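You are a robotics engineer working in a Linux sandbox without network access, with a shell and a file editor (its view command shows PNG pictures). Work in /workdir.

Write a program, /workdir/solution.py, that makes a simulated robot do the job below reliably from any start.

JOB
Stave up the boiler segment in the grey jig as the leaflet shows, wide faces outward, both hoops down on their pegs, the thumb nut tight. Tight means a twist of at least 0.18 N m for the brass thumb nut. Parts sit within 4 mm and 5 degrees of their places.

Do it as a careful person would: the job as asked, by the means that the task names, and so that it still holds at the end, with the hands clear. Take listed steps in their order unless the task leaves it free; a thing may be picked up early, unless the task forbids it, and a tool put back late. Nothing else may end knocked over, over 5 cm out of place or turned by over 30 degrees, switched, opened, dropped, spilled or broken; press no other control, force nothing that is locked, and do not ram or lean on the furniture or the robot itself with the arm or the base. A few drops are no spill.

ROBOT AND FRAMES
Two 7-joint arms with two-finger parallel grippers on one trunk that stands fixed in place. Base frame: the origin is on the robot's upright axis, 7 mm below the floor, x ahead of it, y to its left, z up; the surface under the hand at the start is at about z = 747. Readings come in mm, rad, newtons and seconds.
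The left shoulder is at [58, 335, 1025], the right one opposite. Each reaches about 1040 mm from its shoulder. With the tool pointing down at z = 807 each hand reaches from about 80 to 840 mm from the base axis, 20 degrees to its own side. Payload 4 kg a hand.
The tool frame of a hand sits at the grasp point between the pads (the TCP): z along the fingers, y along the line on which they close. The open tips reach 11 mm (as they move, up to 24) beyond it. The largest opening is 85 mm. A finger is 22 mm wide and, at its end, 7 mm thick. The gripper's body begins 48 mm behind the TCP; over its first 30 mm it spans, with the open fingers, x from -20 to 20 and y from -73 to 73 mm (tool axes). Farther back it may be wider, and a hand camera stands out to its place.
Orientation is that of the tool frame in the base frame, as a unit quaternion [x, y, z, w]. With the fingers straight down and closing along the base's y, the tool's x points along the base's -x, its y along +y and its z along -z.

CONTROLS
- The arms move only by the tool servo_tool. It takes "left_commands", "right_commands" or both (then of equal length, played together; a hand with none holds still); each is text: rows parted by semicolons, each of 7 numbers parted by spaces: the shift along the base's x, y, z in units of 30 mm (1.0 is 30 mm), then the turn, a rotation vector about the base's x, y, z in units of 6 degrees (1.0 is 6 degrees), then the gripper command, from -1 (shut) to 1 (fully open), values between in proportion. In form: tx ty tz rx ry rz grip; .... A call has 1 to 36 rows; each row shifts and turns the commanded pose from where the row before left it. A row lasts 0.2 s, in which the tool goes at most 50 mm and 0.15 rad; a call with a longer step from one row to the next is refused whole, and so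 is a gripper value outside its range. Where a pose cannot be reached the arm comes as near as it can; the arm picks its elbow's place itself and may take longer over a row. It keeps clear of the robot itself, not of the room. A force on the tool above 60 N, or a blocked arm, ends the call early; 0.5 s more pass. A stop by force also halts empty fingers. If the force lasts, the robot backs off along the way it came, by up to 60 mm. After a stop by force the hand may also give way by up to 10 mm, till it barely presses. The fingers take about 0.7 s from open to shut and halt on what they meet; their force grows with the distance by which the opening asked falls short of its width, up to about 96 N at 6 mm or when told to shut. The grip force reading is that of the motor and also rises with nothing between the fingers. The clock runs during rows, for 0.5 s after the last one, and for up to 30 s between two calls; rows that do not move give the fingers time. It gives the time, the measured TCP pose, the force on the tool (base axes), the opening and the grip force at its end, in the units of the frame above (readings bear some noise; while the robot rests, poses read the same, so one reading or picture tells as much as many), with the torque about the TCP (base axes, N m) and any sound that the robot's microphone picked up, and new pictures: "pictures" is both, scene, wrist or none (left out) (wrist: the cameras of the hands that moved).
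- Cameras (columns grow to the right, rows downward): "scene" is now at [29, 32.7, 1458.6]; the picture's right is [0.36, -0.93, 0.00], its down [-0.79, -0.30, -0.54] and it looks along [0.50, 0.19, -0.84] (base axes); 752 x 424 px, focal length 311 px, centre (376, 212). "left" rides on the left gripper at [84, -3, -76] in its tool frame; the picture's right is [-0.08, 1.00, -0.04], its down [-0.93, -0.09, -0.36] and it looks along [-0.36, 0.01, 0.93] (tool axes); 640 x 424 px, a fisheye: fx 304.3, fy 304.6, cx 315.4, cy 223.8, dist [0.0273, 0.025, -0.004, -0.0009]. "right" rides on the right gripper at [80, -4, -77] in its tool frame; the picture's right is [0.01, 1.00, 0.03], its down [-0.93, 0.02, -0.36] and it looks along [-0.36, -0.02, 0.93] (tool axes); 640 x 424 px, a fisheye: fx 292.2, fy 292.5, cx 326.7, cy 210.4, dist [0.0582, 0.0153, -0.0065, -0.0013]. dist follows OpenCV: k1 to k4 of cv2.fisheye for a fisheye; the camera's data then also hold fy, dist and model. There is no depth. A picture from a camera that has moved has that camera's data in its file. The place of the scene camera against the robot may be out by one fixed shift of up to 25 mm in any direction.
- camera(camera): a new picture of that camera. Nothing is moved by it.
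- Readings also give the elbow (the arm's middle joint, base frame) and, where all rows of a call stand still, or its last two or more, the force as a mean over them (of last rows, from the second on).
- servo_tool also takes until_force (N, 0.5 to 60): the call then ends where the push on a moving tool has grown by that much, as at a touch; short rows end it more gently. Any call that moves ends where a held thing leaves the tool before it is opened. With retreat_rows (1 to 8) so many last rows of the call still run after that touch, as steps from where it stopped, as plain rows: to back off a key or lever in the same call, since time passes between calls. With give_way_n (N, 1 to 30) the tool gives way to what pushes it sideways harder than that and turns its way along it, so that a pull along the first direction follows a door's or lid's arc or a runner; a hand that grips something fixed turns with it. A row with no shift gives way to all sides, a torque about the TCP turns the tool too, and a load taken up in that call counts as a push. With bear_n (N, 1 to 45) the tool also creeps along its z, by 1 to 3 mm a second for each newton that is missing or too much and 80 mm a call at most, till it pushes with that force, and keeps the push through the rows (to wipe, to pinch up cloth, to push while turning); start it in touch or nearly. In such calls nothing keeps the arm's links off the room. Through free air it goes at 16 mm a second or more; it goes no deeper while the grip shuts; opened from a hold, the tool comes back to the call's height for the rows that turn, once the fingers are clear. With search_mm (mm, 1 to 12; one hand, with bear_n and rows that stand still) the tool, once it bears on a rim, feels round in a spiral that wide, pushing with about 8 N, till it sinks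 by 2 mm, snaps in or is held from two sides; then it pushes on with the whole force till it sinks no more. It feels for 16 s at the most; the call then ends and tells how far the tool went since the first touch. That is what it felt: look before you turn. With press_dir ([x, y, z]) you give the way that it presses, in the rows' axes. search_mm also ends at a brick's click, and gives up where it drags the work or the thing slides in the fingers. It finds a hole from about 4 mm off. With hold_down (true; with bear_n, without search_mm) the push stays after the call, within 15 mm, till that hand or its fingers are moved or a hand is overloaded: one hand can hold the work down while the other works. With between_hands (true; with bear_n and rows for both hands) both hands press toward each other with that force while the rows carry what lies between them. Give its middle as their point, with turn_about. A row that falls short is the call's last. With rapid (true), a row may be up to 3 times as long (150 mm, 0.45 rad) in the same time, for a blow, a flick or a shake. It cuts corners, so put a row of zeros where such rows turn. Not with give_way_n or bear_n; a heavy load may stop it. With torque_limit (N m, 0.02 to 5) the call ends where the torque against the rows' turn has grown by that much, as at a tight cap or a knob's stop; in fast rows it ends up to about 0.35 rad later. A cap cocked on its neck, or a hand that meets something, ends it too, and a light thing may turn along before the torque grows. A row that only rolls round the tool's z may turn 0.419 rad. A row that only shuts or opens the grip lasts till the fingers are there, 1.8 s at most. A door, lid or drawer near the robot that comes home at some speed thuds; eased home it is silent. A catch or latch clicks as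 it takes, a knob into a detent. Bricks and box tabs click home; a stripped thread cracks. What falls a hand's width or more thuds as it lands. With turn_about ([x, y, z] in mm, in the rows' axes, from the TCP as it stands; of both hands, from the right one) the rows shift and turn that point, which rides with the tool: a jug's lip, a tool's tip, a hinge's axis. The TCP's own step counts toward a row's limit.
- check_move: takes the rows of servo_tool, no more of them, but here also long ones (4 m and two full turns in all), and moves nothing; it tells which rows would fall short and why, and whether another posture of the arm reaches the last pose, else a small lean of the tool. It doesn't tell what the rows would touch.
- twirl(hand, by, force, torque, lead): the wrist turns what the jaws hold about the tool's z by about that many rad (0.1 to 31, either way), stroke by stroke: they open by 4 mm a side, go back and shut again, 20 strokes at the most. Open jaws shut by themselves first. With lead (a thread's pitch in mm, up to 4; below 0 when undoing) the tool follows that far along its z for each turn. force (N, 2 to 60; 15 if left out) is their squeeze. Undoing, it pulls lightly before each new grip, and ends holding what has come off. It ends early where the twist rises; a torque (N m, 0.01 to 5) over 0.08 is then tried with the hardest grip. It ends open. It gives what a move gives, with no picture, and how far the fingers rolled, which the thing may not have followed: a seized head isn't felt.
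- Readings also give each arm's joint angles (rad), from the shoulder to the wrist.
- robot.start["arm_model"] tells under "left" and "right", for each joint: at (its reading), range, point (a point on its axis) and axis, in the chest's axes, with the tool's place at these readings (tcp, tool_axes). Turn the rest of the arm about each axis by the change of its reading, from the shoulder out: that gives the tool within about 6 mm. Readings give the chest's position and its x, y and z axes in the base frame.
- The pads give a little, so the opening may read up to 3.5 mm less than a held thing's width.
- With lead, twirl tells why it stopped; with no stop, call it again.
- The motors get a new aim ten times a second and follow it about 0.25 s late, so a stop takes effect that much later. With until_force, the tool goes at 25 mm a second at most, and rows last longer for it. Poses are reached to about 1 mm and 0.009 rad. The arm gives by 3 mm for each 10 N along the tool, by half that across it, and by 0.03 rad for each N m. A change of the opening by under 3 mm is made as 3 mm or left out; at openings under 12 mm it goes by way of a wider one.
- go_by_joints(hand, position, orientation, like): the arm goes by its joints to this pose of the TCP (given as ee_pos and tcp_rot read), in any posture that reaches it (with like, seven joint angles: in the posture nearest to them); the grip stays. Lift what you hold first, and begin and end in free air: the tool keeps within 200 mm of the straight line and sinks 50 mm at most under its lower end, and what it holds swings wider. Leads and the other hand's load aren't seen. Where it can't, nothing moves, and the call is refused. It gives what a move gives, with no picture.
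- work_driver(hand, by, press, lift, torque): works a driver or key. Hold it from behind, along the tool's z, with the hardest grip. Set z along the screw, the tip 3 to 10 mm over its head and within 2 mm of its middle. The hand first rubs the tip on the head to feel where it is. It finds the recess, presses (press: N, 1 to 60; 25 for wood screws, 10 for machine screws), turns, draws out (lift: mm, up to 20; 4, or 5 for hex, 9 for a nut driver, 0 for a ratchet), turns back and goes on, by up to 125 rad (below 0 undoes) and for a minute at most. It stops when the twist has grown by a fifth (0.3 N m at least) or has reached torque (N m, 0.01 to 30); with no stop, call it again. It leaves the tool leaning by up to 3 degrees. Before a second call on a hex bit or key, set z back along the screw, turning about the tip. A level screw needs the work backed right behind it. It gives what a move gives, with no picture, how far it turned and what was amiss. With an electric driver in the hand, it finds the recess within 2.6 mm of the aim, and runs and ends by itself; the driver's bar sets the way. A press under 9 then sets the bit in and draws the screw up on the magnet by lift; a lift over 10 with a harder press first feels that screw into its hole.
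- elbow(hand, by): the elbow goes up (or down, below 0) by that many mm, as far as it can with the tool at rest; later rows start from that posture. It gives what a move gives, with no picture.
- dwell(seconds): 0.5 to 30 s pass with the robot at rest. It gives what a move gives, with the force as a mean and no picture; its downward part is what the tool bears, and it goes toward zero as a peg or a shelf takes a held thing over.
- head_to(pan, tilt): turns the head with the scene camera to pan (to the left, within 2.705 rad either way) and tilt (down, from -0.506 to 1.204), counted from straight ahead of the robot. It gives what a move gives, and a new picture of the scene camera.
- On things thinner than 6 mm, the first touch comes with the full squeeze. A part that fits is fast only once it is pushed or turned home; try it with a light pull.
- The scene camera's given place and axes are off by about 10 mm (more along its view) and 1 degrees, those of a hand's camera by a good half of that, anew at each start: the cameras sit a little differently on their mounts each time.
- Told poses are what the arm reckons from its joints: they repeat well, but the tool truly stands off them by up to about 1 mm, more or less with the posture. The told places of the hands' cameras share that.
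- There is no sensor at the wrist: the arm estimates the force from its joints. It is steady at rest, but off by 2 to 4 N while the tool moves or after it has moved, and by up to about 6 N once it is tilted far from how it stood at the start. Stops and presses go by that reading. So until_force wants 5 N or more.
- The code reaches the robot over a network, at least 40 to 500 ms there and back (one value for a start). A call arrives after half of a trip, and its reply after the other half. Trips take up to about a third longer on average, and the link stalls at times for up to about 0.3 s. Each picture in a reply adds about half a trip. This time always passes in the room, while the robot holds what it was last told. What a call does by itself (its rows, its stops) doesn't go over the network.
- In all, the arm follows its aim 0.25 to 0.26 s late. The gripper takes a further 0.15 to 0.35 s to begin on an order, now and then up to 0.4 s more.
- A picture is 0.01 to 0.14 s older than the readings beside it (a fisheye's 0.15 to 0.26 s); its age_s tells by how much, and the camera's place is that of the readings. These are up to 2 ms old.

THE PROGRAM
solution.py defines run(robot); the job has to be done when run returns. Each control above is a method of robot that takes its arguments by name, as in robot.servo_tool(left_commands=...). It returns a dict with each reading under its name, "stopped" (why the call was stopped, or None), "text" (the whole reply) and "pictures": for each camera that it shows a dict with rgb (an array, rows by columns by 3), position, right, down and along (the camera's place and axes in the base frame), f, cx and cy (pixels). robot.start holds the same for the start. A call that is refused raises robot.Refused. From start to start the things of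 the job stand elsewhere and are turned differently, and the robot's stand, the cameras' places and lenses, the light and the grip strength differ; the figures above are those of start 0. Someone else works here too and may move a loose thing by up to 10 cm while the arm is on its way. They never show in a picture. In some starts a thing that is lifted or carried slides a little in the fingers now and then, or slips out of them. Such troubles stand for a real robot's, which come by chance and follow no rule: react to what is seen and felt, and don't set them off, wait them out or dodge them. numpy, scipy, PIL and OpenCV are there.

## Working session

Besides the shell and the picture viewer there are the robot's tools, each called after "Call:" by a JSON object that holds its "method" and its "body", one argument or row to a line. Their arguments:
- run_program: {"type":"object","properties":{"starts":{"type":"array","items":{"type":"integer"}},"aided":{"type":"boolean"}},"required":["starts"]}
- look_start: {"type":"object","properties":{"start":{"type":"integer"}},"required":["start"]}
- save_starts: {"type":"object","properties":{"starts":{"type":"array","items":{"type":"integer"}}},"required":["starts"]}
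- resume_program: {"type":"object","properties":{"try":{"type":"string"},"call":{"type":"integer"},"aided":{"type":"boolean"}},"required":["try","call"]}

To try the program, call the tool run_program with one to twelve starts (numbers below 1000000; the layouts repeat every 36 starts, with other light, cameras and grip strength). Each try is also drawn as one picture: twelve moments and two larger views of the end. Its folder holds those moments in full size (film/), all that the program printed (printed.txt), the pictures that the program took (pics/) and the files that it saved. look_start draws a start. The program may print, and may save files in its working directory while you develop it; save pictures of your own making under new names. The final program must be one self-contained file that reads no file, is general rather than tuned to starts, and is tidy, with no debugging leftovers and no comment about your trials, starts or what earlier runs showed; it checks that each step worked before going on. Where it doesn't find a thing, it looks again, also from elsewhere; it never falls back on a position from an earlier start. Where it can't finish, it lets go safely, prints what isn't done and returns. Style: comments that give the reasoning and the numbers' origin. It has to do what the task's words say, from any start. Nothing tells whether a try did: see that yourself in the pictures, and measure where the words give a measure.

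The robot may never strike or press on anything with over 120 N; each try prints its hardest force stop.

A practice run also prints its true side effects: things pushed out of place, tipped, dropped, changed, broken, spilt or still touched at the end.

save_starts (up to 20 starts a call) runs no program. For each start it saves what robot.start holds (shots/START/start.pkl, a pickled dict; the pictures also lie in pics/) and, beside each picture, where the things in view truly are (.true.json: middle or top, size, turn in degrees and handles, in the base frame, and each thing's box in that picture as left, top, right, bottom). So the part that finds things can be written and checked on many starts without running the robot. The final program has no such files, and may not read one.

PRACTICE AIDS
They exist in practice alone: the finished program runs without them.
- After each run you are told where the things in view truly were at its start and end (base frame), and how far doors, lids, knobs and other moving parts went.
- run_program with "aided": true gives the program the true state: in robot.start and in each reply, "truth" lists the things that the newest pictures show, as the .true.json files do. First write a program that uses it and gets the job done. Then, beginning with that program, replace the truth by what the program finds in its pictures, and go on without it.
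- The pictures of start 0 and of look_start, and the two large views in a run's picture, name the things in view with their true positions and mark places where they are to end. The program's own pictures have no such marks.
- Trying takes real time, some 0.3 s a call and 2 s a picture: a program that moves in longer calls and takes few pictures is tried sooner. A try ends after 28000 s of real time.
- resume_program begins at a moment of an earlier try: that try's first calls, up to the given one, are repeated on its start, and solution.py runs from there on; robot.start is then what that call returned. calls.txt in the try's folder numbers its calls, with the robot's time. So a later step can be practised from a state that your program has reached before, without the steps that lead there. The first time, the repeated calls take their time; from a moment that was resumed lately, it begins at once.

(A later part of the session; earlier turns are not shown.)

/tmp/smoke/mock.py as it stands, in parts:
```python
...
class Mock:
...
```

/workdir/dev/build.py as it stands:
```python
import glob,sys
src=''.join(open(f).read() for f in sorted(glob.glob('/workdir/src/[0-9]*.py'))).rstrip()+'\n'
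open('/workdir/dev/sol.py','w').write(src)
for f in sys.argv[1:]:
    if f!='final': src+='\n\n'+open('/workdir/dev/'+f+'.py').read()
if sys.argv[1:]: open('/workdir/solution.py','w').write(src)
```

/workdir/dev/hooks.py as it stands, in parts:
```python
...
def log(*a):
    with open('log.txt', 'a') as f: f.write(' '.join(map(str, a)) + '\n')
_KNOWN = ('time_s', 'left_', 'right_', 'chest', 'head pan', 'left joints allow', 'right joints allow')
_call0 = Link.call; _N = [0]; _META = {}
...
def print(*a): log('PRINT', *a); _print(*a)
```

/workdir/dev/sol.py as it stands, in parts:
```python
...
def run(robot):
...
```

```bash
cd /workdir/src && cat 5_find.py
```

```text
# ----------------------------------------------------------------------------------------------
# Finding the parts
# ----------------------------------------------------------------------------------------------

def tumbled(thing):
    """The poses in which a fallen thing may stand, those in which it may lean, and those in which it may lie.

    They are about 6 mm apart at its rim. A hoop is too thin to stay on edge."""
    shape = thing.shape
    step = {STAVE: 7.5, NUT: 15}.get(shape, 10)
    spins = {STAVE: range(0, 180, 45), HOOP: range(0, 180, 10)}.get(shape, [0])
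    limits = [0, 35] if shape is HOOP else [0, 35, 72, 91] + [181] * (shape not in REVERSIBLE)
    for low, high in itertools.pairwise(limits):
        poses = []
        for tilt in np.arange(np.ceil(low / step) * step, high, step):
            count = max(11 if shape is STAVE else 1, round(360 / step * np.sin(np.radians(tilt))))
            poses += [thing.resting(turn(Z * way) @ turn(Y * tilt) @ turn(Z * spin))
                      for way in np.arange(count) * 360 / count for spin in spins]
        yield poses


def nearest(views, thing, count):
    """The closest views that show a thing."""
    return sorted(views, key=lambda view: norm(view.eye - thing.middle) - 1e3 * view.shows(thing.hull).mean())[:count]


class Eyes(Bench):
    """Finds the parts at the start, and again when one was moved or has fallen."""

    def collides(self, thing, depth=3):
        """Whether a guessed thing would reach into the bench or a known thing. The racks' model has no slots."""
        hull, slotted = thing.hull, thing.shape is STAVE and abs(thing.axis[2]) > 0.96
        return hull[:, 2].min() < self.level - depth or any(
            min(other.distance(hull).min(), thing.distance(other.hull).min()) < -depth
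            or np.mean(other.distance(hull) < 0.5) > 0.5 and other.distance(thing.middle[None])[0] < 0
            or other.shape is thing.shape and norm(other.middle - thing.middle) < 4
            for other in self.besides(thing) if not (slotted and other.shape is RACK))

    def standing(self, shape, space, count):
        """Up to so many new things of a shape that stand upright on the bench, the surest first."""
        yaws = range(0, shape.period, 12) if shape is HOOP else [0]
        guesses = space.search(Thing(shape, np.eye(4), self.size), [turn(Z * yaw) for yaw in yaws], count + 3)
        for guess in guesses:
            # The wax sticks are no part of the kit and have a size of their own.
            freedom = Freedom(guess, (3, 3, 0.2), (0, 0, 6 * bool(shape.period)), size=0.1 * (shape is STICK))
            fit([guess], nearest(space.views, guess, 4), [freedom], self.things)
        found = []
        for guess in sorted(guesses, key=lambda guess: -guess.support):
            if (guess.support > SURE and not self.collides(guess)
                    and all(norm(guess.origin - other.origin) > shape.extent for other in found)):
                found.append(guess)
        return found[:count]

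    def survey(self):
        """Finds the jig, calibrates the cameras on it, and then finds the rest of the kit around it."""
        self.find_jig()
        views = [arm.first_view for arm in self.arms]
        for arm in self.arms:
            arm.unwind()
        for arm in self.arms:
            for tool in self.calibration_poses(arm):
                self.travel(arm, tool, OPEN)
                views.append(arm.view())
        self.calibrate(views)
        wide_views = [views[2], views[-2]]
        wanted = {FULL_RACK: 2, FORMER: 2, HOOP: 2, SLEEVE: 1, NUT: 1}
        quarters = [(190, 110), (190, -110), (-220, -110), (-170, 110)]
        rim = [(-330, -120), (0, -150), (0, 170), (290, 0), (-180, 0), (180, 0)]
        for places, distance in ((quarters, 290), (rim + quarters, 230)):
            wide_views += [self.look_at(apply(self.top, (x, y, 0)), distance) for x, y in places]
            space = EdgeSpace(wide_views, self.top, (440, 310), 2.5)
            for shape, count in (*wanted.items(), (STICK, 3)):
                self.things += self.standing(shape, space, count - len(self.all(shape)))
            missing = [shape.name for shape, count in wanted.items() if len(self.all(shape)) < count]
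            if not missing:
                break
        else:
            raise Failed("not found: " + ", ".join(missing))
        for rack in self.all(FULL_RACK):
            rack.shape = RACK
        staves = [Thing(STAVE, slot, self.size) for slot in self.slots()]
        self.things += staves
        bevels = [self.review(stave, views + wide_views[2:]) for stave in staves]
        for stave, evidence in zip(staves, bevels):
            # A stave that shows its bevels only faintly is taken to face like the rest.
            if evidence + np.mean(bevels) / 3 < 0:
                stave.pose = stave.pose @ turn(Z * 180)

    def slots(self):
        return [rack.pose @ shift(slot * self.size) for rack in self.all(RACK) for slot in SLOTS]

    def review(self, stave, views):
        """Corrects a standing stave's lean, and returns the evidence that its wide face is where it is thought."""
        views = nearest(views, stave, 5)
        fit([stave], views, [Freedom(stave, (0.8, 0.5, 0.3), (2, 0.3, 1), stave.pose)], self.things)
        return sum(bevel(stave, view) for view in views)

    def confirm(self, thing, view):
        """Corrects a resting thing's pose from one close view; False if it is not about there."""
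        if thing.shape is STAVE and thing.stands:
            guesses = [thing.at(thing.pose @ turn(X * lean)) for lean in (0, -2, 2)]
            freedoms = [Freedom(guess, (0.8, 0.8, 0.3), (2, 0.2, 1.5), guess.pose) for guess in guesses]
        else:
            space = EdgeSpace([view], shift(thing.middle), thing.shape.extent * self.size + 8, 1)
            guesses = [thing.at(thing.pose), *space.search(thing, [shift(-thing.middle) @ thing.pose], 1)]
            yaw = 3 if thing.shape.period or not thing.stands else 0
            freedoms = [Freedom(guess, (2, 2, 0.3), (0, 0, yaw)) for guess in guesses]
        for guess, freedom in zip(guesses, freedoms):
            fit([guess], [view], [freedom], self.besides(thing))
        best = max(guesses, key=lambda guess: guess.support)
        thing.support = best.support
        if best.support > LIKELY:
            thing.pose = best.pose
        return best.support > LIKELY

    def look_around(self, target, distance, count):
        views = []
        for _ in range(count):
            views.append(self.look_at(target, distance, views))
        return views

    def inspect(self, guess):
        """The guess as four close views show it; its support tells how well they outline it."""
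        views = self.look_around(guess.middle, 180, 4)
        guess = refined(guess, views, self.things)
        if guess.shape in REVERSIBLE and guess.axis[2] < 0:
            guess.pose = guess.pose @ guess.end_for_end
        if guess.shape is STAVE and guess.axis[2] > 0.8 and sum(bevel(guess, view) for view in views) < 0:
            guess.pose = guess.pose @ turn(Z * 180)
        if not guess.shape.period:
            # A round thing's y is made level, so that some of its grips close level.
            guess.pose = guess.pose @ turn(Z * bearing(guess.pose[2, :3]))
        return guess

    def look_over(self, thing):
        """Makes sure of a known thing's pose."""
        self.things = self.besides(thing)
        seen = self.inspect(thing.at(thing.pose))
        if seen.support < FAINT:
            raise Lost(thing.middle)
        self.take_note(thing, seen)

    def take_note(self, thing, seen):
        thing.pose, thing.support, self.just_found = seen.pose, seen.support, thing
        self.things.append(thing)

    def guesses_near(self, thing, place, heights, expected):
        """Poses of a lost thing near a place that are worth a closer look, the likeliest first."""
        place = np.r_[place[:2], self.level]
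        views = self.look_around(place, 270, 3)
        views += [self.look_at(place + 90 * heading(way), 270) for way in (0, 120, 240)]
        for stave in self.all(STAVE):
            if stave.stands and norm(stave.origin - place) < 150:
                self.review(stave, views)
        space = EdgeSpace(views, shift(place), 130 + thing.shape.extent, 3, self.things)
        guesses = [thing.at(pose) for pose in expected if norm(pose[:2, 3] - place[:2]) < 130]
        for poses in tumbled(thing):
            guesses += [guess for guess in space.search(thing, poses, 40, heights) if not self.collides(guess, 5)][:12]
        for guess in guesses:
            fit([guess], views, [Freedom(guess, 3, 8)], self.things, (5, 4, 3, 2, 1.5))
            guess.support += outlined(guess, views, self.things)
        for guess in sorted(guesses, key=lambda guess: -guess.support)[:20]:
            guess = refined(guess, views, self.things)
            if guess.support > FAINT and not self.collides(guess):
                yield guess

    def search_for(self, thing, place, goals):
        """Finds a thing that was moved or has fallen: near the place, else anywhere on the bench or the jig."""
        self.things = self.besides(thing)
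        expected = [pose for pose in (thing.pose, goals[0], *self.slots() * (thing.shape is STAVE))
                    if not self.collides(thing.at(pose), 5)]
        # It may rest on the bench, on a stave, on a hoop, rack or the plate, or on a boss or the ring.
        low = (0, 6, 14, 25)
        tiles = apply(self.top, [(x, y, 0) for x in (-390, -190, 10, 210) for y in (-110, 110)])
        patches = [(tile, low) for tile in sorted([place, *tiles], key=lambda tile: norm(tile - place))]
        seen = []
        for guess in (guess for patch in (*patches, (self.jig.origin, range(30, 125, 7)))
                      for guess in self.guesses_near(thing, *patch, expected)):
            if all(norm(guess.middle - other.middle) > 6 for other in seen):
                seen.append(self.inspect(guess))
                if seen[-1].support > PLAIN:
                    break
        best = max(seen, key=lambda guess: guess.support, default=None)
        if not best or best.support < FAINT:
            raise Failed(f"a {thing.shape.name} is nowhere to be seen on the bench")
        self.take_note(thing, best)
```

```bash
cd /workdir/src && cat 6_hand.py
```

```text
# ----------------------------------------------------------------------------------------------
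# Handling
# ----------------------------------------------------------------------------------------------

class Grip:
    """A way to hold a thing: the tool's pose in the thing's frame, and the width between the pads.

    `tips` is the pose of the middle between the fingertips, `spare` the opening beyond the width."""

    def __init__(self, tips, width, cost, spare=16):
        self.tips, self.width, self.cost, self.spare = tips, width, cost, spare
        self.pose, self.opening = tips @ shift(-Z * fingertip(width)), min(width + spare, OPEN)

    def moved(self, pose):
        return Grip(pose @ self.tips, self.width, self.cost, self.spare)


def tilted_tips(x, floor, tilt):
    """Fingertips that close along y with their lower corner at the height `floor`, either way round.

    A tilt takes the wrist toward x, which lengthens the arm's reach by 5 mm a degree."""
    place = shift((x, 0, floor + PAD * abs(np.sin(np.radians(tilt)))))
    return [place @ pointing(yaw, Y * tilt) for yaw in (0, 180)]


def round_grips(radius, floor, tilts, yaws=range(0, 360, 30)):
    """Grips across a cylinder. When tilted, the pads' low corner is kept near the line of contact,
    and their other corner within the cylinder's side, on which it may lie."""
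    return [Grip(turn(Z * yaw) @ tips, 2 * radius, min(tilt / 40, 1) ** 2) for yaw in yaws for tilt in tilts
            for tips in tilted_tips(-min(6, tilt / 5, radius - 9), floor, tilt)[:1 + (tilt != 0)]]


def face_grips(size, last=False):
    """Grips on the top of a stave's faces.

    A pad is wider than the inner face, so it is kept off the x side, where the neighbour already
    stands. The last stave has neighbours on both sides and is held in the middle, by less of its top."""
    grips = []
    for tilt in (0, -6, 6, -12, 12) if last else range(-40, 41, 8):
        cosine, sine = np.cos(np.radians(tilt)), np.sin(np.radians(tilt))
        depth = 10 if last else 16
        sides = -depth * sine + np.array([-PAD, PAD]) * cosine
        low, high = min(sides[0], -PAD / cosine), max(sides[1], PAD / cosine)
        aside = -(low + high) / 2 if last else 8.5 * size - high
        floor = STAVE.height * size - depth * cosine - PAD * abs(sine)
        grips += [Grip(tips, 4.76 * size, (tilt / 25) ** 2) for tips in tilted_tips(aside - depth * sine, floor, tilt)]
    return grips


def edge_grips(size):
    """Grips on a fallen stave's edges, with the pads reaching just as far as the face on which it lies.

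    With the camera on the side of the held end, it looks along the stave and sees best how it leans."""
    return [Grip(turn(Z * yaw) @ tips, 21.5 * size, ((floor - 45) / 25) ** 2 + 0.5 * (tips[0, 0] > 0), 11)
            for yaw in (90, -90) for floor in (25, 45, 60) for tilt in (20, 32, 45, 58, 70, 88)
            for tips in tilted_tips(PAD * np.cos(np.radians(tilt)) - 2.5 * size, floor * size, tilt)]


def lug_grips(size, tilts=(0, 10, 20, 30, 40)):
    """Grips across either lug of a hoop, 2.5 mm clear of its wall and with the wrist outward.

    With the camera on the outer side the fingers hide most of the hoop."""
    return [Grip(turn(Z * yaw) @ tips, 14.4 * size, (tilt / 40) ** 2 + 0.8 * (tips[0, 0] > 0))
            for yaw in (0, 180) for tilt in tilts
            for tips in tilted_tips(50.4 * size + PAD + 2.5 - tilt / (15 if tilt > 0 else 4), 1.5, tilt)]


def wall_grips(size):
    """Grips on a hoop's wall, good only for moving it about the bench."""
    return [Grip(turn(Z * yaw) @ shift(Y * 47.3 * size) @ tips, 6.2 * size, 0.5 + (tilt / 40) ** 2)
            for yaw in (-30, 0, 30, 150, 180, 210) for tilt in (-45, -30, 0, 30, 45)
            for tips in tilted_tips(-tilt / 6, 1.5, tilt)]


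def moving_grips(thing):
    """Every grip that will do for moving a thing about the bench or for turning it over."""
    size, shape = thing.size, thing.shape
    tilts, yaws = range(0, 46 if thing.stands else 91, 15), [*range(0, 360, 30), -14, 14, 166, 194]
    if shape is STAVE:
        grips = face_grips(size) + edge_grips(size) * (not thing.stands)
    elif shape is HOOP:
        grips = lug_grips(size, range(-30, 51, 10)) + wall_grips(size)
    else:
        floor = {FORMER: DISC_TOP * size + 1.7, SLEEVE: SLEEVE.height * size - 22, NUT: 2}[shape]
        grips = round_grips(shape.solids[-1].radius * size, floor, tilts, yaws)
    # A former that lies on its boss can be taken only by its disc.
    underside = round_grips(FORMER.solids[0].radius * size, 8, tilts, yaws) if shape is FORMER else grips
    return grips + [grip.moved(thing.end_for_end) for grip in underside]


def upright(pose):
    return frame((turn(swing(pose[:3, 2], Z)) @ pose)[:3, :3], pose[:3, 3])


class Errand:
    """Where a thing is wanted: held by one of the grips, `rise` over one of the goals.

    `tolls` are the goals' own costs."""

    def __init__(self, grips, goals, rise, tolls=0):
        self.grips, self.goals, self.rise = grips, np.reshape(goals, (-1, 4, 4)), rise
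        self.tolls = np.broadcast_to(tolls, len(goals))


class Plan:
    """Which arm takes a thing, by which grip, to which pose."""

    def __init__(self, cost=np.inf, arm=None, grip=None, goal=None):
        self.cost, self.arm, self.grip, self.goal = cost, arm, grip, goal


class Hands(Eyes):
    """Picks things up, and brings them to where they can be taken in the way a step needs."""

    # Planning ----------------------------------------------------------------------------------

    def awkwardness(self, arm, tools, opening, rise, thing, pads):
        """The cost of tool poses that the hand must also be able to leave straight up by `rise`."""
        fingers = finger_balls(opening)
        links = np.vstack([fingers[fingers[:, 3] > 5], BODY_BALLS])

        def over_bench(balls):
            return (tools[:, 2, :3] @ balls[:, :3].T - balls[:, 3]).min(1) + tools[:, 2, 3] - self.level

        costs = (arm.strain(tools) + arm.strain(shift(Z * rise) @ tools) + 4 * ramp(-tools[:, 2, 2], 0.75, 0.3)
                 + ramp(np.abs(tools[:, 2, 1]), 0, 0.6) + ramp(over_bench(links), 12, 4) + ramp(over_bench(fingers), 0, -2.5))
        for tool in self.shunned:
            aside = norm((tools - tool)[:, :2, 3]) / 15 + norm((tools - tool)[:, :3, :3]).sum(1) / 0.6
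            costs += 8 * np.exp(-aside ** 2)
        possible = np.isfinite(costs)
        tools = tools[possible]
        # The pads may come right down on what the thing lies on.
        room = (self.clearance(shift(3 * Z) @ tools, np.vstack([fingers, BODY_BALLS]), [thing]) if pads
                else self.clearance(tools, links, [thing]))
        costs[possible] += 2 * ramp(room, 10, 0.5) + self.trespass(tools, opening) / 8
        return costs

    def plan(self, thing, errand, pose=None):
        """The easiest way to do the errand from the thing's pose or another one; its cost may be infinite."""
        best = Plan()
        for arm, opening in itertools.product(self.arms, sorted({grip.opening for grip in errand.grips})):
            grips = [grip for grip in errand.grips if grip.opening == opening]
            holds = np.array([grip.pose for grip in grips])
            picks = (thing.pose if pose is None else pose) @ holds
            first = self.awkwardness(arm, picks, opening, 40, thing, True) + [grip.cost for grip in grips]
            usable = np.flatnonzero(np.isfinite(first))
            places = errand.goals[:, None] @ holds[usable]
            if places.size:
                second = self.awkwardness(arm, places.reshape(-1, 4, 4), opening - 6, errand.rise, thing, False)
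                rolling = np.abs(arm.posture(places)[3] - arm.posture(picks[usable])[3]) / 400
                costs = (first[usable] + second.reshape(rolling.shape) + rolling + errand.tolls[:, None]
                         + 0.4 * (arm is not self.active))
                goal, grip = np.unravel_index(costs.argmin(), costs.shape)
                if costs.min() < best.cost:
                    best = Plan(costs.min(), arm, grips[usable[grip]], errand.goals[goal])
        return best

    def stops(self, thing, attitude):
        """Poses for a thing in this attitude on free parts of the bench, in front of the kit or behind it."""
        pose = thing.resting(attitude)
        spots = apply(self.top, [(x, y, 0) for y in (-135, 125) for x in range(-200, 201, 50)])
        room = np.min([other.distance(spots + 5 * Z) for other in self.besides(thing)], axis=0)
        spots = spots[room > min(30 + 0.7 * norm(thing.at(pose).hull[:, :2]).max(), room.max() - 3)]
        yaws = range(0, 360, 30 if thing.shape.period or not thing.at(pose).stands else 360)
        return [shift(spot) @ turn(Z * yaw) @ pose for spot in spots for yaw in yaws]

    def relay(self, thing, errand, attitude):
        """The errand of setting a thing down in this attitude where the given errand can be done from."""
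        alike = [turn(Z * spin) for spin in range(0, 360, 360 if thing.shape.period else 30)]
        if thing.shape in REVERSIBLE and not thing.stands:
            alike += [pose @ thing.end_for_end for pose in alike]
        onward = [(self.plan(thing, errand, stop).cost, stop) for stop in self.stops(thing, attitude)]
        options = [(cost, stop @ pose) for cost, stop in onward if np.isfinite(cost) for pose in alike]
        return Errand(moving_grips(thing), [goal for _, goal in options], 30, [cost for cost, _ in options])

    def pressing_poses(self, arm, point, rise, thing):
        """Poses of the shut hand with the lowest edge of its tips on a point: costs and poses, best first."""
        leans = [np.zeros(3)] + [heading(way) * lean for way in range(0, 360, 45) for lean in (12, 24, 36)]
        corners = np.c_[rectangle(PAD, 7), [fingertip(SHUT)] * 4]
        tools = []
        for yaw, lean in itertools.product(range(0, 360, 30), leans):
            tool = frame(self.top[:3, :3]) @ turn(Z * yaw) @ pointing(0, lean)
            tips = apply(tool, corners)
            tools.append(shift(point - tips[tips[:, 2] < tips[:, 2].min() + 0.1].mean(0)) @ tool)
        tools = np.array(tools)
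        costs = self.awkwardness(arm, tools, SHUT, rise, thing, True) + 5 * (1 + tools[:, 2, 2])
        return [(costs[index], tools[index]) for index in np.argsort(costs)[:80] if np.isfinite(costs[index])]

    # Acting ------------------------------------------------------------------------------------

    def pick(self, thing, plan):
        """Looks at the thing once more from just above, grips it and lifts it clear."""
        arm, grip = plan.arm, plan.grip

        def grasp(above=0):
            # A stave may lean in its slot; the pads right it about its foot.
            tool = (upright(thing.pose) if angle(thing.axis, Z) < 4 else thing.pose) @ grip.pose
            return shift(above * unit(Z - tool[2, 1] * tool[:3, 1])) @ tool

        ready = grasp(40)
        self.travel(arm, ready, grip.opening)
        if not self.confirm(thing, arm.view()) and thing is not self.just_found:
            raise Lost(thing.middle)
        self.just_found = None
        arm.go(grasp(30), 12)
        if arm.go(grasp(), 5, until_force=9) or arm.tool[2, 3] < grasp()[2, 3] + 3:
            arm.grip(SHUT)
        if abs(arm.width - grip.width) > 3 or arm.opening != SHUT:
            self.shunned.append(grasp())
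            arm.grip(grip.opening)
            arm.go(ready, 20)
            raise Lost(thing.middle)
        arm.load, arm.held, arm.held_width = thing, inverse(grip.pose), arm.width
        self.things = self.besides(thing)
        if not arm.nudge(20 * Z, 10):
            self.release(arm, 12, thing.pose)
            raise Failed(f"a {thing.shape.name} is stuck")

    def measure_load(self, arm):
        """Measures the held thing against the jig in one picture, so that the arm's own error drops out."""
        view, load = arm.view(), arm.load
        told = view.pose
        fit([self.jig], [view], [Freedom(view.drift, 0.6, 0.06)], [*self.things, load.at(arm.carried)], (3, 2, 1.5))
        tool = view.pose @ inverse(told) @ arm.tool
        pads = tool @ shift(Z * (fingertip(arm.width) - 7))

        def fitted(slide, doubt):
            guess = load.at(pads @ slide @ inverse(pads) @ tool @ arm.held)
            turns = 0.2, 0.7 * doubt, 0.2 * bool(load.shape.period)
            fit([guess], [view], [Freedom(guess, (doubt, 0.4, doubt), turns, pads)], self.things)
            guess.support = outlined(guess, [view], self.things)
            return guess

        # It may have slid or swung between the pads, but is believed to have only if that fits clearly better.
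        steady = fitted(np.eye(4), 1)
        slid = max((fitted(shift((x, 0, z)) @ turn(Y * pitch), 3)
                    for x in (-4, 0, 4) for z in (-3, 0, 3, 6) for pitch in (-8, 0, 8)), key=lambda guess: guess.support)
        best = slid if slid.support > steady.support + 0.12 else steady
        load.pose, load.support = best.pose, best.support
        arm.held = inverse(arm.tool) @ load.pose
        self.DEBUG = steady, slid

    def release(self, arm, spare, pose):
        """Opens a little and rises; the thing is taken to be left in this pose."""
        thing, arm.load = arm.load, None
        thing.pose = pose
        self.things.append(thing)
        arm.grip(min(arm.width + spare, OPEN))
        self.rise_clear(arm, 45)

    def set_down(self, arm, goal):
        thing = arm.load
        self.travel(arm, shift(20 * Z) @ goal @ inverse(arm.held))
        self.measure_load(arm)
        arm.carry(shift(6 * Z) @ goal, 8)
        if not arm.carry(shift(-5 * Z) @ goal, 1.5, until_force=6):
            # An arm that still presses would spring when the fingers open.
            arm.go(arm.tool, 2)
        self.release(arm, 14, goal @ thing.end_for_end if goal[2, 2] < -0.5 and thing.shape in REVERSIBLE else goal)
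        if thing.shape is STAVE or not thing.stands:
            self.look_over(thing)

    def lay_aside(self, arm):
        """Sets a load down wherever that can be done; failing that, lowers it where it is until it rests."""
        try:
            stops = np.array([stop for tilt in (0, 180) for stop in self.stops(arm.load, turn(Y * tilt))])
            costs = self.awkwardness(arm, stops @ inverse(arm.held), arm.width + 14, 30, arm.load, False)
            if np.isfinite(costs.min()):
                self.set_down(arm, stops[costs.argmin()])
        except Failed as failure:
            print(failure)
        if arm.load:
            arm.nudge(Z * (self.level - arm.tool[2, 3]), 5, until_force=6)
            self.release(arm, 14, arm.carried)

    def stand_back(self):
        """Puts down whatever is still held and takes both hands clear of the bench."""
        for arm in self.arms if self.things else ():
            try:
                if arm.load:
                    with contextlib.suppress(Lost):
                        self.lay_aside(arm)
                self.park(arm)
            except Failed as failure:
                print(f"The {arm.side} hand stays where it is, since {failure}.")

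    def drag(self, thing):
        """Draws a thing that no grip can take to where it has more room, with the shut tips on its top."""
        def merit(vector):
            rim, middle = thing.hull[thing.hull[:, 2] > thing.middle[2] - 1] + vector + Z, thing.middle + vector
            gaps = np.min([other.distance(rim) for other in self.besides(thing)], axis=0)
            # It is to keep away from the bench's edges and within easy reach.
            outside = np.maximum(np.abs(apply(inverse(self.top), middle)[:2]) - (240, 150), 0).sum()
            return np.minimum(gaps, 15).mean() + 3 * min(gaps.min(), 2) - (outside + max(norm(middle[:2]) - 680, 0)) / 5

        way = max(map(heading, range(0, 360, 15)), key=lambda way: sum(merit(way * far) for far in range(5, 50, 5)))
        column = thing.middle + Z * np.arange(0, thing.shape.extent, 0.5)[:, None]
        inside = column[thing.distance(column) < 0]
        top = inside[-1] if len(inside) else max(thing.hull, key=lambda point: point[2])
        options = [(cost, arm, tool) for arm in self.arms for cost, tool in self.pressing_poses(arm, top, 30, thing)]
        if not options:
            raise Failed(f"no hand can get at a {thing.shape.name} where it lies")
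        _, arm, tool = min(options, key=lambda option: option[0])
        self.travel(arm, shift(15 * Z) @ tool, SHUT)
        arm.go(shift(-5 * Z) @ tool, 2, until_force=6)
        arm.nudge(45 * way, 5, until_force=12)
        raise Lost(thing.middle + 45 * way)

    def together(self, vector, **options):
        """Shifts both hands alike, by 5 mm a row."""
        count = int(norm(vector) / 5) + 1
        rows = [np.r_[vector / 30 / count, 0, 0, 0]] * count + [np.zeros(6)]
        left, right = self.arms
        self.link.call("servo_tool", **left.commands(rows), **right.commands(rows), **options)
        left.aim, right.aim = left.tool, right.tool

    def next_move(self, things, errand):
        """The first of these things that a hand can take, the plan for it, and whether that does the errand.

        If it cannot be done at once, the thing is first stood elsewhere. A hand turns a thing by a quarter
        turn at the most, so it may have to be laid on its side before that."""
        for thing in things:
            side = turn(X * np.copysign(90, thing.pose[2, 1]) if thing.shape is STAVE else Y * 90)
            stage, attitudes = errand, [np.eye(4)] + [side] * (thing.shape is not HOOP and not thing.stands)
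            while not (plan := self.plan(thing, stage)).arm and attitudes:
                stage = self.relay(thing, stage, attitudes.pop(0))
            if plan.arm:
                return thing, plan, stage is errand
        return things[0], None, False
```

```bash
cd /workdir/src && cat 7_job.py 9_run.py; cat ../dev/mock.py
```

```text
# ----------------------------------------------------------------------------------------------
# The job
# ----------------------------------------------------------------------------------------------

# Where the staves go, as bearings in the jig. The leaflet has the left six first, then the right six.
# In this order each has one neighbour, and the ring is closed at the front, which is easiest to reach.
SEATS = [240, 210, 180, 150, 120, 90, 60, 30, 0, 330, 300, 270]
# A stave's middle when its wide face is against the ring.
STAVE_CIRCLE = 41.2
# The nut has to hold 0.18 N m; half as much again covers the error of the arm's torque reading.
# The stud is an M8, with a pitch of 1.25 mm.
TORQUE, PITCH = 0.27, 1.25


class Job(Hands):
    """The steps of the leaflet."""

    def in_jig(self, height, yaw=0):
        return self.jig.pose @ shift(Z * height * self.size) @ turn(Z * yaw)

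    def seat(self, way):
        return self.in_jig(0, way + 90) @ shift(-Y * STAVE_CIRCLE * self.size)

    def loose(self, shape):
        return [thing for thing in self.all(shape) if thing not in self.fitted]

    def sits(self, thing, goals, slack=3):
        """Whether a thing is at one of the goals, within a little less than the 4 mm and 5 degrees allowed,
        or at most `slack` above it."""
        for goal in goals:
            miss = thing.middle - thing.at(goal).middle
            twist = norm(turn_between(goal, thing.pose)) if thing.shape.period else angle(thing.axis, Z)
            if norm(miss[:2]) < 3 and miss[2] < slack and twist < 4.5:
                return True
        return False

    def add(self, shape, errand, put, slack=3, order=None):
        """Fits one loose thing of this shape, and returns it.

        `put` takes it on from over its goal, and tells whether it went in. A thing that is lost on the way is
        looked for and taken anew, and so is one that does not go in. `order` tells which to try first."""
        under_way = []
        for _ in range(14):
            things = under_way or (order() if order else sorted(self.loose(shape), key=lambda thing: self.plan(thing, errand).cost))
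            thing, plan, direct = self.next_move(things, errand)
            under_way = []
            try:
                if not plan:
                    self.drag(thing)
                elif self.attempt(thing, plan, errand.rise, put if direct else None):
                    break
                else:
                    under_way = [thing]
            except Lost as loss:
                self.rise_clear(self.active)
                self.search_for(thing, loss.place, errand.goals)
                if self.sits(thing, errand.goals, slack):
                    break
        else:
            raise Failed(f"a {shape.name} could not be brought to its place")
        self.fitted.append(thing)
        return thing

    def attempt(self, thing, plan, rise, put):
        """Carries out one plan; without `put` the thing is only set down. Returns whether it is fitted."""
        arm = plan.arm
        try:
            self.pick(thing, plan)
            if not put:
                self.set_down(arm, plan.goal)
                return False
            self.travel(arm, shift(rise * Z) @ plan.goal @ plan.grip.pose)
            for _ in range(2):
                self.measure_load(arm)
                if put(arm, plan.goal, rise):
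                    return True
                arm.nudge(Z * (plan.goal[2, 3] + rise - arm.carried[2, 3]), 8, rest=2)
        except Failed as failure:
            print(f"Trying again, since {failure}.")
        if arm.load:
            self.lay_aside(arm)
        return False

    def check_seated(self, arm, thing, goal, felt):
        """One picture will do for a thing that was felt to go all the way down; else it is looked at closely."""
        if not (felt and self.confirm(thing, arm.view()) and self.sits(thing, [goal])):
            self.look_over(thing)
            if not self.sits(thing, [goal]):
                raise Lost(thing.middle)

    def lower(self, arm, goal, force=10):
        """Lowers the load toward just under the goal until it bears; returns how far it stays above."""
        arm.carry(shift(-3 * Z) @ goal, 4, until_force=force)
        return arm.carried[2, 3] - goal[2, 3]

    def feel_in(self, arm, force, width):
        arm.follow([], rest=3, bear_n=force, search_mm=width, press_dir=[0, 0, -1])

    # The formers and the sleeve ----------------------------------------------------------------

    def slide_on(self, arm, goal, rise):
        """Lowers a former or the sleeve over the stud and the post, feeling for the way where it catches."""
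        thing, mouth = arm.load, (self.in_jig(POST_TOP) - goal)[2, 3]
        arm.carry(shift(Z * (rise - 3)) @ goal, 5)
        arm.carry(shift(Z * (mouth + 3)) @ goal, 5, until_force=8)
        for _ in range(4):
            short = self.lower(arm, goal)
            if short < 2.5:
                break
            self.feel_in(arm, 10, 3)
        if short > 7:
            return False
        self.release(arm, 12, goal)
        self.check_seated(arm, thing, goal, short < 2.5)
        return True

    def add_to_post(self, shape, height, floor, tilts):
        grips = round_grips(shape.solids[-1].radius * self.size, floor, tilts)
        goals = [self.in_jig(height, yaw) for yaw in range(0, 360, 30)]
        self.add(shape, Errand(grips, goals, (STUD_TOP - height) * self.size + 12), self.slide_on)

    def add_lower_former(self):
        # With the hand upright, the stud would meet the palm before the former is down.
        self.add_to_post(FORMER, 0, DISC_TOP * self.size + 1.7, (30, 36, 42))

    def add_sleeve(self):
        self.add_to_post(SLEEVE, FORMER.height, SLEEVE.height * self.size - 18, (0, 15, 30, 40))

    def add_upper_former(self):
        self.add_to_post(FORMER, FORMER.height + SLEEVE.height, DISC_TOP * self.size + 1.7, (0, 15, 30, 40))

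    # The staves --------------------------------------------------------------------------------

    def taken(self, seat):
        return any(norm(stave.origin - seat[:3, 3]) < 8 for stave in self.all(STAVE) if stave in self.fitted)

    def closes_gap(self, seat):
        """Whether the seat on the side from which a stave comes in is already taken."""
        return self.taken(turn(Z * -30, self.jig.origin) @ seat)

    def stave_errand(self, way):
        last = way == SEATS[-1] or self.closes_gap(self.seat(way))
        return Errand(face_grips(self.size, last), [self.seat(way)], STAVE.height * self.size + 14)

    def put_stave(self, arm, seat, rise):
        """Brings a stave in from outside like a keystone, then feels its foot into the groove.

        The groove between the ring and the lower former is only 0.7 mm wider than the stave. The ring is
        4 mm higher than the former, so the foot goes down over the former and is drawn out against the ring."""
        stave, aside = arm.load, 0 if self.closes_gap(seat) else -3

        def by(along, inward, up):
            return seat @ shift((along, inward, up))

        ring, disc = RING_TOP * self.size, DISC_TOP * self.size
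        arm.carry(by(aside, -5, rise - 4), 8)
        if not arm.carry(by(aside, -5, ring + 7), 5, until_force=9):
            return False
        arm.carry(by(0, 1.3, ring + 5), 3)
        arm.carry(by(0, 1.3, disc + 1.2), 2, until_force=8)
        arm.carry(by(0, -0.3, disc + 0.8), 2)
        # The last one goes down leaning outward, so that the inner pad passes its neighbours.
        home = by(0, -0.3, 0) @ turn(X * (0 if aside else 1.2), Z * disc)
        short = self.lower(arm, home, 14)
        if short > disc - 1.5:
            self.feel_in(arm, 6, 2)
            short = self.lower(arm, home, 14)
        if short > disc - 1.5:
            return False
        self.release(arm, 8, seat)
        self.check_seated(arm, stave, seat, short < 2.5)
        return True

    def stave_order(self, ways):
        """The loose staves in the order in which to try them for the first of these seats.

        Staves are shared out over all the open seats, so that no far stave is left for a far seat. A fallen
        one waits until the racks are empty and it is easy to get at, unless it is in the way."""
        def in_the_way(stave):
            return norm((stave.hull - self.jig.origin)[:, :2]).min() < PEG_CIRCLE - 10

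        standing = [stave for stave in self.loose(STAVE) if stave.stands]
        if standing:
            errands = [self.stave_errand(way) for way in ways[:len(standing)]]
            costs = [[min(self.plan(stave, errand).cost, 12) for stave in standing] for errand in errands]
            standing = [standing[index] for index in linear_sum_assignment(costs)[1]]
        return sorted(standing + [stave for stave in self.loose(STAVE) if not stave.stands], key=in_the_way, reverse=True)

    def check_ring(self):
        """Looks the finished ring over, since a stave may have been upset after it was set."""
        views = self.look_around(self.jig.world(Z * STAVE.height), 190, 3)
        for stave in self.all(STAVE):
            seat = min(map(self.seat, SEATS), key=lambda seat: norm(seat[:3, 3] - stave.origin))
            self.review(stave, views)
            try:
                if stave.support < LIKELY or not self.sits(stave, [seat]):
                    self.look_over(stave)
            except Lost as loss:
                self.search_for(stave, loss.place, [seat])
            if not self.sits(stave, [seat]):
                self.fitted.remove(stave)

    def add_staves(self):
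        for _ in range(3):
            while ways := [way for way in SEATS if not self.taken(self.seat(way))]:
                self.add(STAVE, self.stave_errand(ways[0]), self.put_stave, order=lambda: self.stave_order(ways))
            self.check_ring()
            if not self.loose(STAVE):
                return
        raise Failed("the staves do not stay in their seats")

    # The hoops ---------------------------------------------------------------------------------

    def plan_pressing(self, hoop, goal, rise):
        """For both hands, a pose on the top of a lug each, with the hands well apart."""
        lugs = hoop.at(goal).world([(side * PEG_CIRCLE, 0, HOOP.height) for side in (1, -1)])
        best = np.inf, None
        for points in (lugs, lugs[::-1]):
            options = [self.pressing_poses(arm, point, rise, hoop) for arm, point in zip(self.arms, points)]
            for (left_cost, left), (right_cost, right) in itertools.product(*options):
                gaps = norm(apply(left, BODY_BALLS[:, :3])[:, None] - apply(right, BODY_BALLS[:, :3]))
                wrists = apply(left, -HAND * Z) - apply(right, -HAND * Z)
                cost = (left_cost + right_cost + 3 * ramp(np.min(gaps - BODY_BALLS[:, 3:] - BODY_BALLS[:, 3]), 90, 35)
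                        + 3 * ramp(wrists[1], 260, 120))
                best = min(best, (cost, (left, right)), key=lambda option: option[0])
        if best[1] is None:
            raise Failed("the hands cannot reach both lugs of a hoop")
        return best[1]

    def press_hoop(self, hoop, goal):
        """A hoop is a friction fit and cocks if pushed by one lug, so both hands push it down to its pegs."""
        rise = self.in_jig(STAVE.height + 8)[2, 3] - goal[2, 3]
        tools = dict(zip(self.arms, self.plan_pressing(hoop, goal, rise)))
        for arm in sorted(self.arms, key=lambda arm: arm is not self.active):
            self.move(arm, shift(rise * Z) @ tools[arm], SHUT)
        short = rise
        for force in (22, 34, 46):
            # The arms give by 0.3 mm for each newton.
            self.together(-Z * (short + 0.3 * force), until_force=force)
            short = max((arm.tool - tools[arm])[2, 3] for arm in self.arms)
            if short < 2:
                break
        self.together(Z * (rise - short))
        hoop.pose = goal
        seen = any(self.confirm(hoop, arm.view()) for arm in self.arms)
        for arm in self.arms:
            self.park(arm)
        if short > 3.5:
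            raise Failed(f"a hoop is stuck {short:.0f} mm above its pegs")
        if not seen:
            self.search_for(hoop, hoop.middle, [goal])

    def put_hoop(self, arm, goal, rise):
        """Sets a hoop over the staves, as far as it goes with a light push."""
        mouth = (self.in_jig(STAVE.height) - goal)[2, 3]
        arm.carry(shift(Z * (rise - 3)) @ goal, 5)
        arm.carry(shift(Z * (mouth + 3)) @ goal, 5, until_force=7)
        if self.lower(arm, goal, 6) > mouth + 6:
            return False
        self.release(arm, 12, arm.carried)
        return True

    def add_hoop(self, peg, yaw):
        goals, mouth = [self.in_jig(peg, yaw), self.in_jig(peg, yaw + 180)], (STAVE.height - peg) * self.size
        hoop = self.add(HOOP, Errand(lug_grips(self.size), goals, mouth + 18), self.put_hoop, slack=mouth)
        self.press_hoop(hoop, goals[0])
        if not self.sits(hoop, goals):
            raise Failed("a hoop is not seen on its pegs")

    # The nut -----------------------------------------------------------------------------------

    def put_nut(self, arm, goal, rise):
        """Sets the nut on the stud; it sinks by about 7 mm before its thread takes."""
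        arm.carry(shift(Z * rise / 4) @ goal, 4)
        arm.carry(shift(-Z * 12) @ goal, 2, until_force=7)
        if arm.carried[2, 3] > goal[2, 3] - 3:
            self.feel_in(arm, 8, 3)
        return arm.carried[2, 3] < goal[2, 3] - 2

    def add_nut(self):
        """Screws the nut down with the hand upright, so that the wrist's roll turns it about the stud."""
        grips = round_grips(NUT.solids[-1].radius * self.size, 4, (0,))
        goals = [self.in_jig(STUD_TOP, yaw) for yaw in range(0, 360, 30)]
        nut = self.add(NUT, Errand(grips, goals, 15), self.put_nut, slack=-np.inf)
        arm, tight = self.active, False
        arm.load = None
        for _ in range(7):
            reply = self.link.call("twirl", hand=arm.side, by=31, force=20, torque=TORQUE, lead=PITCH)
            if tight := "torque asked" in (reply["stopped"] or ""):
                break
        arm.aim, arm.opening = arm.tool, arm.width
        nut.pose = home = self.in_jig(2 * FORMER.height + SLEEVE.height)
        self.things.append(nut)
        self.rise_clear(arm, 45)
        if not self.confirm(nut, arm.view()):
            self.search_for(nut, nut.middle, [home])
        if not (tight and self.sits(nut, [home])):
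            raise Failed("the nut did not screw down tight")


def run(robot):
    job = Job(robot)
    steps = [("finding the kit", job.survey), ("the lower former", job.add_lower_former),
             ("the sleeve", job.add_sleeve), ("the staves", job.add_staves),
             ("the upper former", job.add_upper_former),
             ("the hoop on the short pegs", lambda: job.add_hoop(SHORT_PEG, 90)),
             ("the hoop on the tall pegs", lambda: job.add_hoop(TALL_PEG, 0)), ("the thumb nut", job.add_nut)]
    try:
        while steps:
            steps[0][1]()
            steps.pop(0)
    except Failed as failure:
        print(f"Stopped, since {failure}. Not done: {', '.join(name for name, _ in steps)}.")
    job.stand_back()
from sol import *
import pickle
np.set_printoptions(suppress=True,precision=2,linewidth=200)
class Mock:
    class Refused(Exception): pass
    def __init__(s,k):
        s.start=pickle.load(open(f'/workdir/shots/{k}/start.pkl','rb')); s.r=dict(s.start); s.rows=0; s.trace=[]
    def servo_tool(s,**k):
        for h in ('left','right'):
            if h+'_commands' in k:
                for row in k[h+'_commands'].split(';'):
                    v=np.array(row.split(),float); assert abs(v[6])<=1 and norm(v[:3])*30<=50 and np.radians(norm(v[3:6])*6)<=.15
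                    s.r[h+'_ee_pos']=np.array(s.r[h+'_ee_pos'])+v[:3]*30
                    s.r[h+'_tcp_rot']=(Rotation.from_rotvec(v[3:6]*6,degrees=True)*Rotation.from_quat(s.r[h+'_tcp_rot'])).as_quat()
                    s.r[h+'_gripper_width']=(v[6]+1)*42.5; s.rows+=1
                    s.trace.append((h,frame(Rotation.from_quat(s.r[h+'_tcp_rot']).as_matrix(),s.r[h+'_ee_pos'])))
        return dict(s.r)
    def go_by_joints(s,hand,position,orientation,like):
        s.r[hand+'_ee_pos']=position; s.r[hand+'_tcp_rot']=orientation; return dict(s.r)
    def camera(s,camera): return dict(s.r)
if __name__=='__main__':
    for k in range(0,36,1):
        m=Mock(k)
        try: run(m)
        except Failed as e: print(k,e)
        print(k,m.rows,end='; ')
```

```bash
cd /workdir/dev && python3 - <<'E'
s=open('hooks.py').read()
s=s.replace("with open('log.txt', 'a') as f: print(*a, file=f)","with open('log.txt', 'a') as f: f.write(' '.join(map(str, a)) + '\\n')")
open('hooks.py','w').write(s)
E
python3 build.py hooks && mkdir -p /tmp/smoke && cd /tmp/smoke && rm -f log.txt && cp /workdir/solution.py sol.py && cp /workdir/dev/mock.py . && time python3 -c "
from mock import *
run(Mock(0))
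"; tail -5 log.txt | cut -c1-200
```

```text
Stopped, since a former could not be brought to its place. Not done: the lower former, the sleeve, the staves, the upper former, the hoop on the short pegs, the hoop on the tall pegs, the thumb nut.
INSPECT former 0.7 > 0.7 [-165.1 -134.6   10.3] z [ 0.01 -0.    1.  ] 
FOUND 0.7 [-165.1 -134.6   10.3] axes z [ 0.01 -0.    1.  ]
PRINT Stopped, since a former could not be brought to its place. Not done: the lower former, the sleeve, the staves, the upper former, the hoop on the short pegs, the hoop on the tall pegs, the thumb 
#482 0.0 l servo stand_back/park [ 308.8  414.9 1064.7] F [0.0, 0.0, 0.0] w 85.0 0.0 j [-0.4, 0.5, -1.1, 1.4, 0.4, 1.5, 2.5]
cpu 326.968688234
real	5m27.186s
user	5m27.214s
sys	0m0.380s
```

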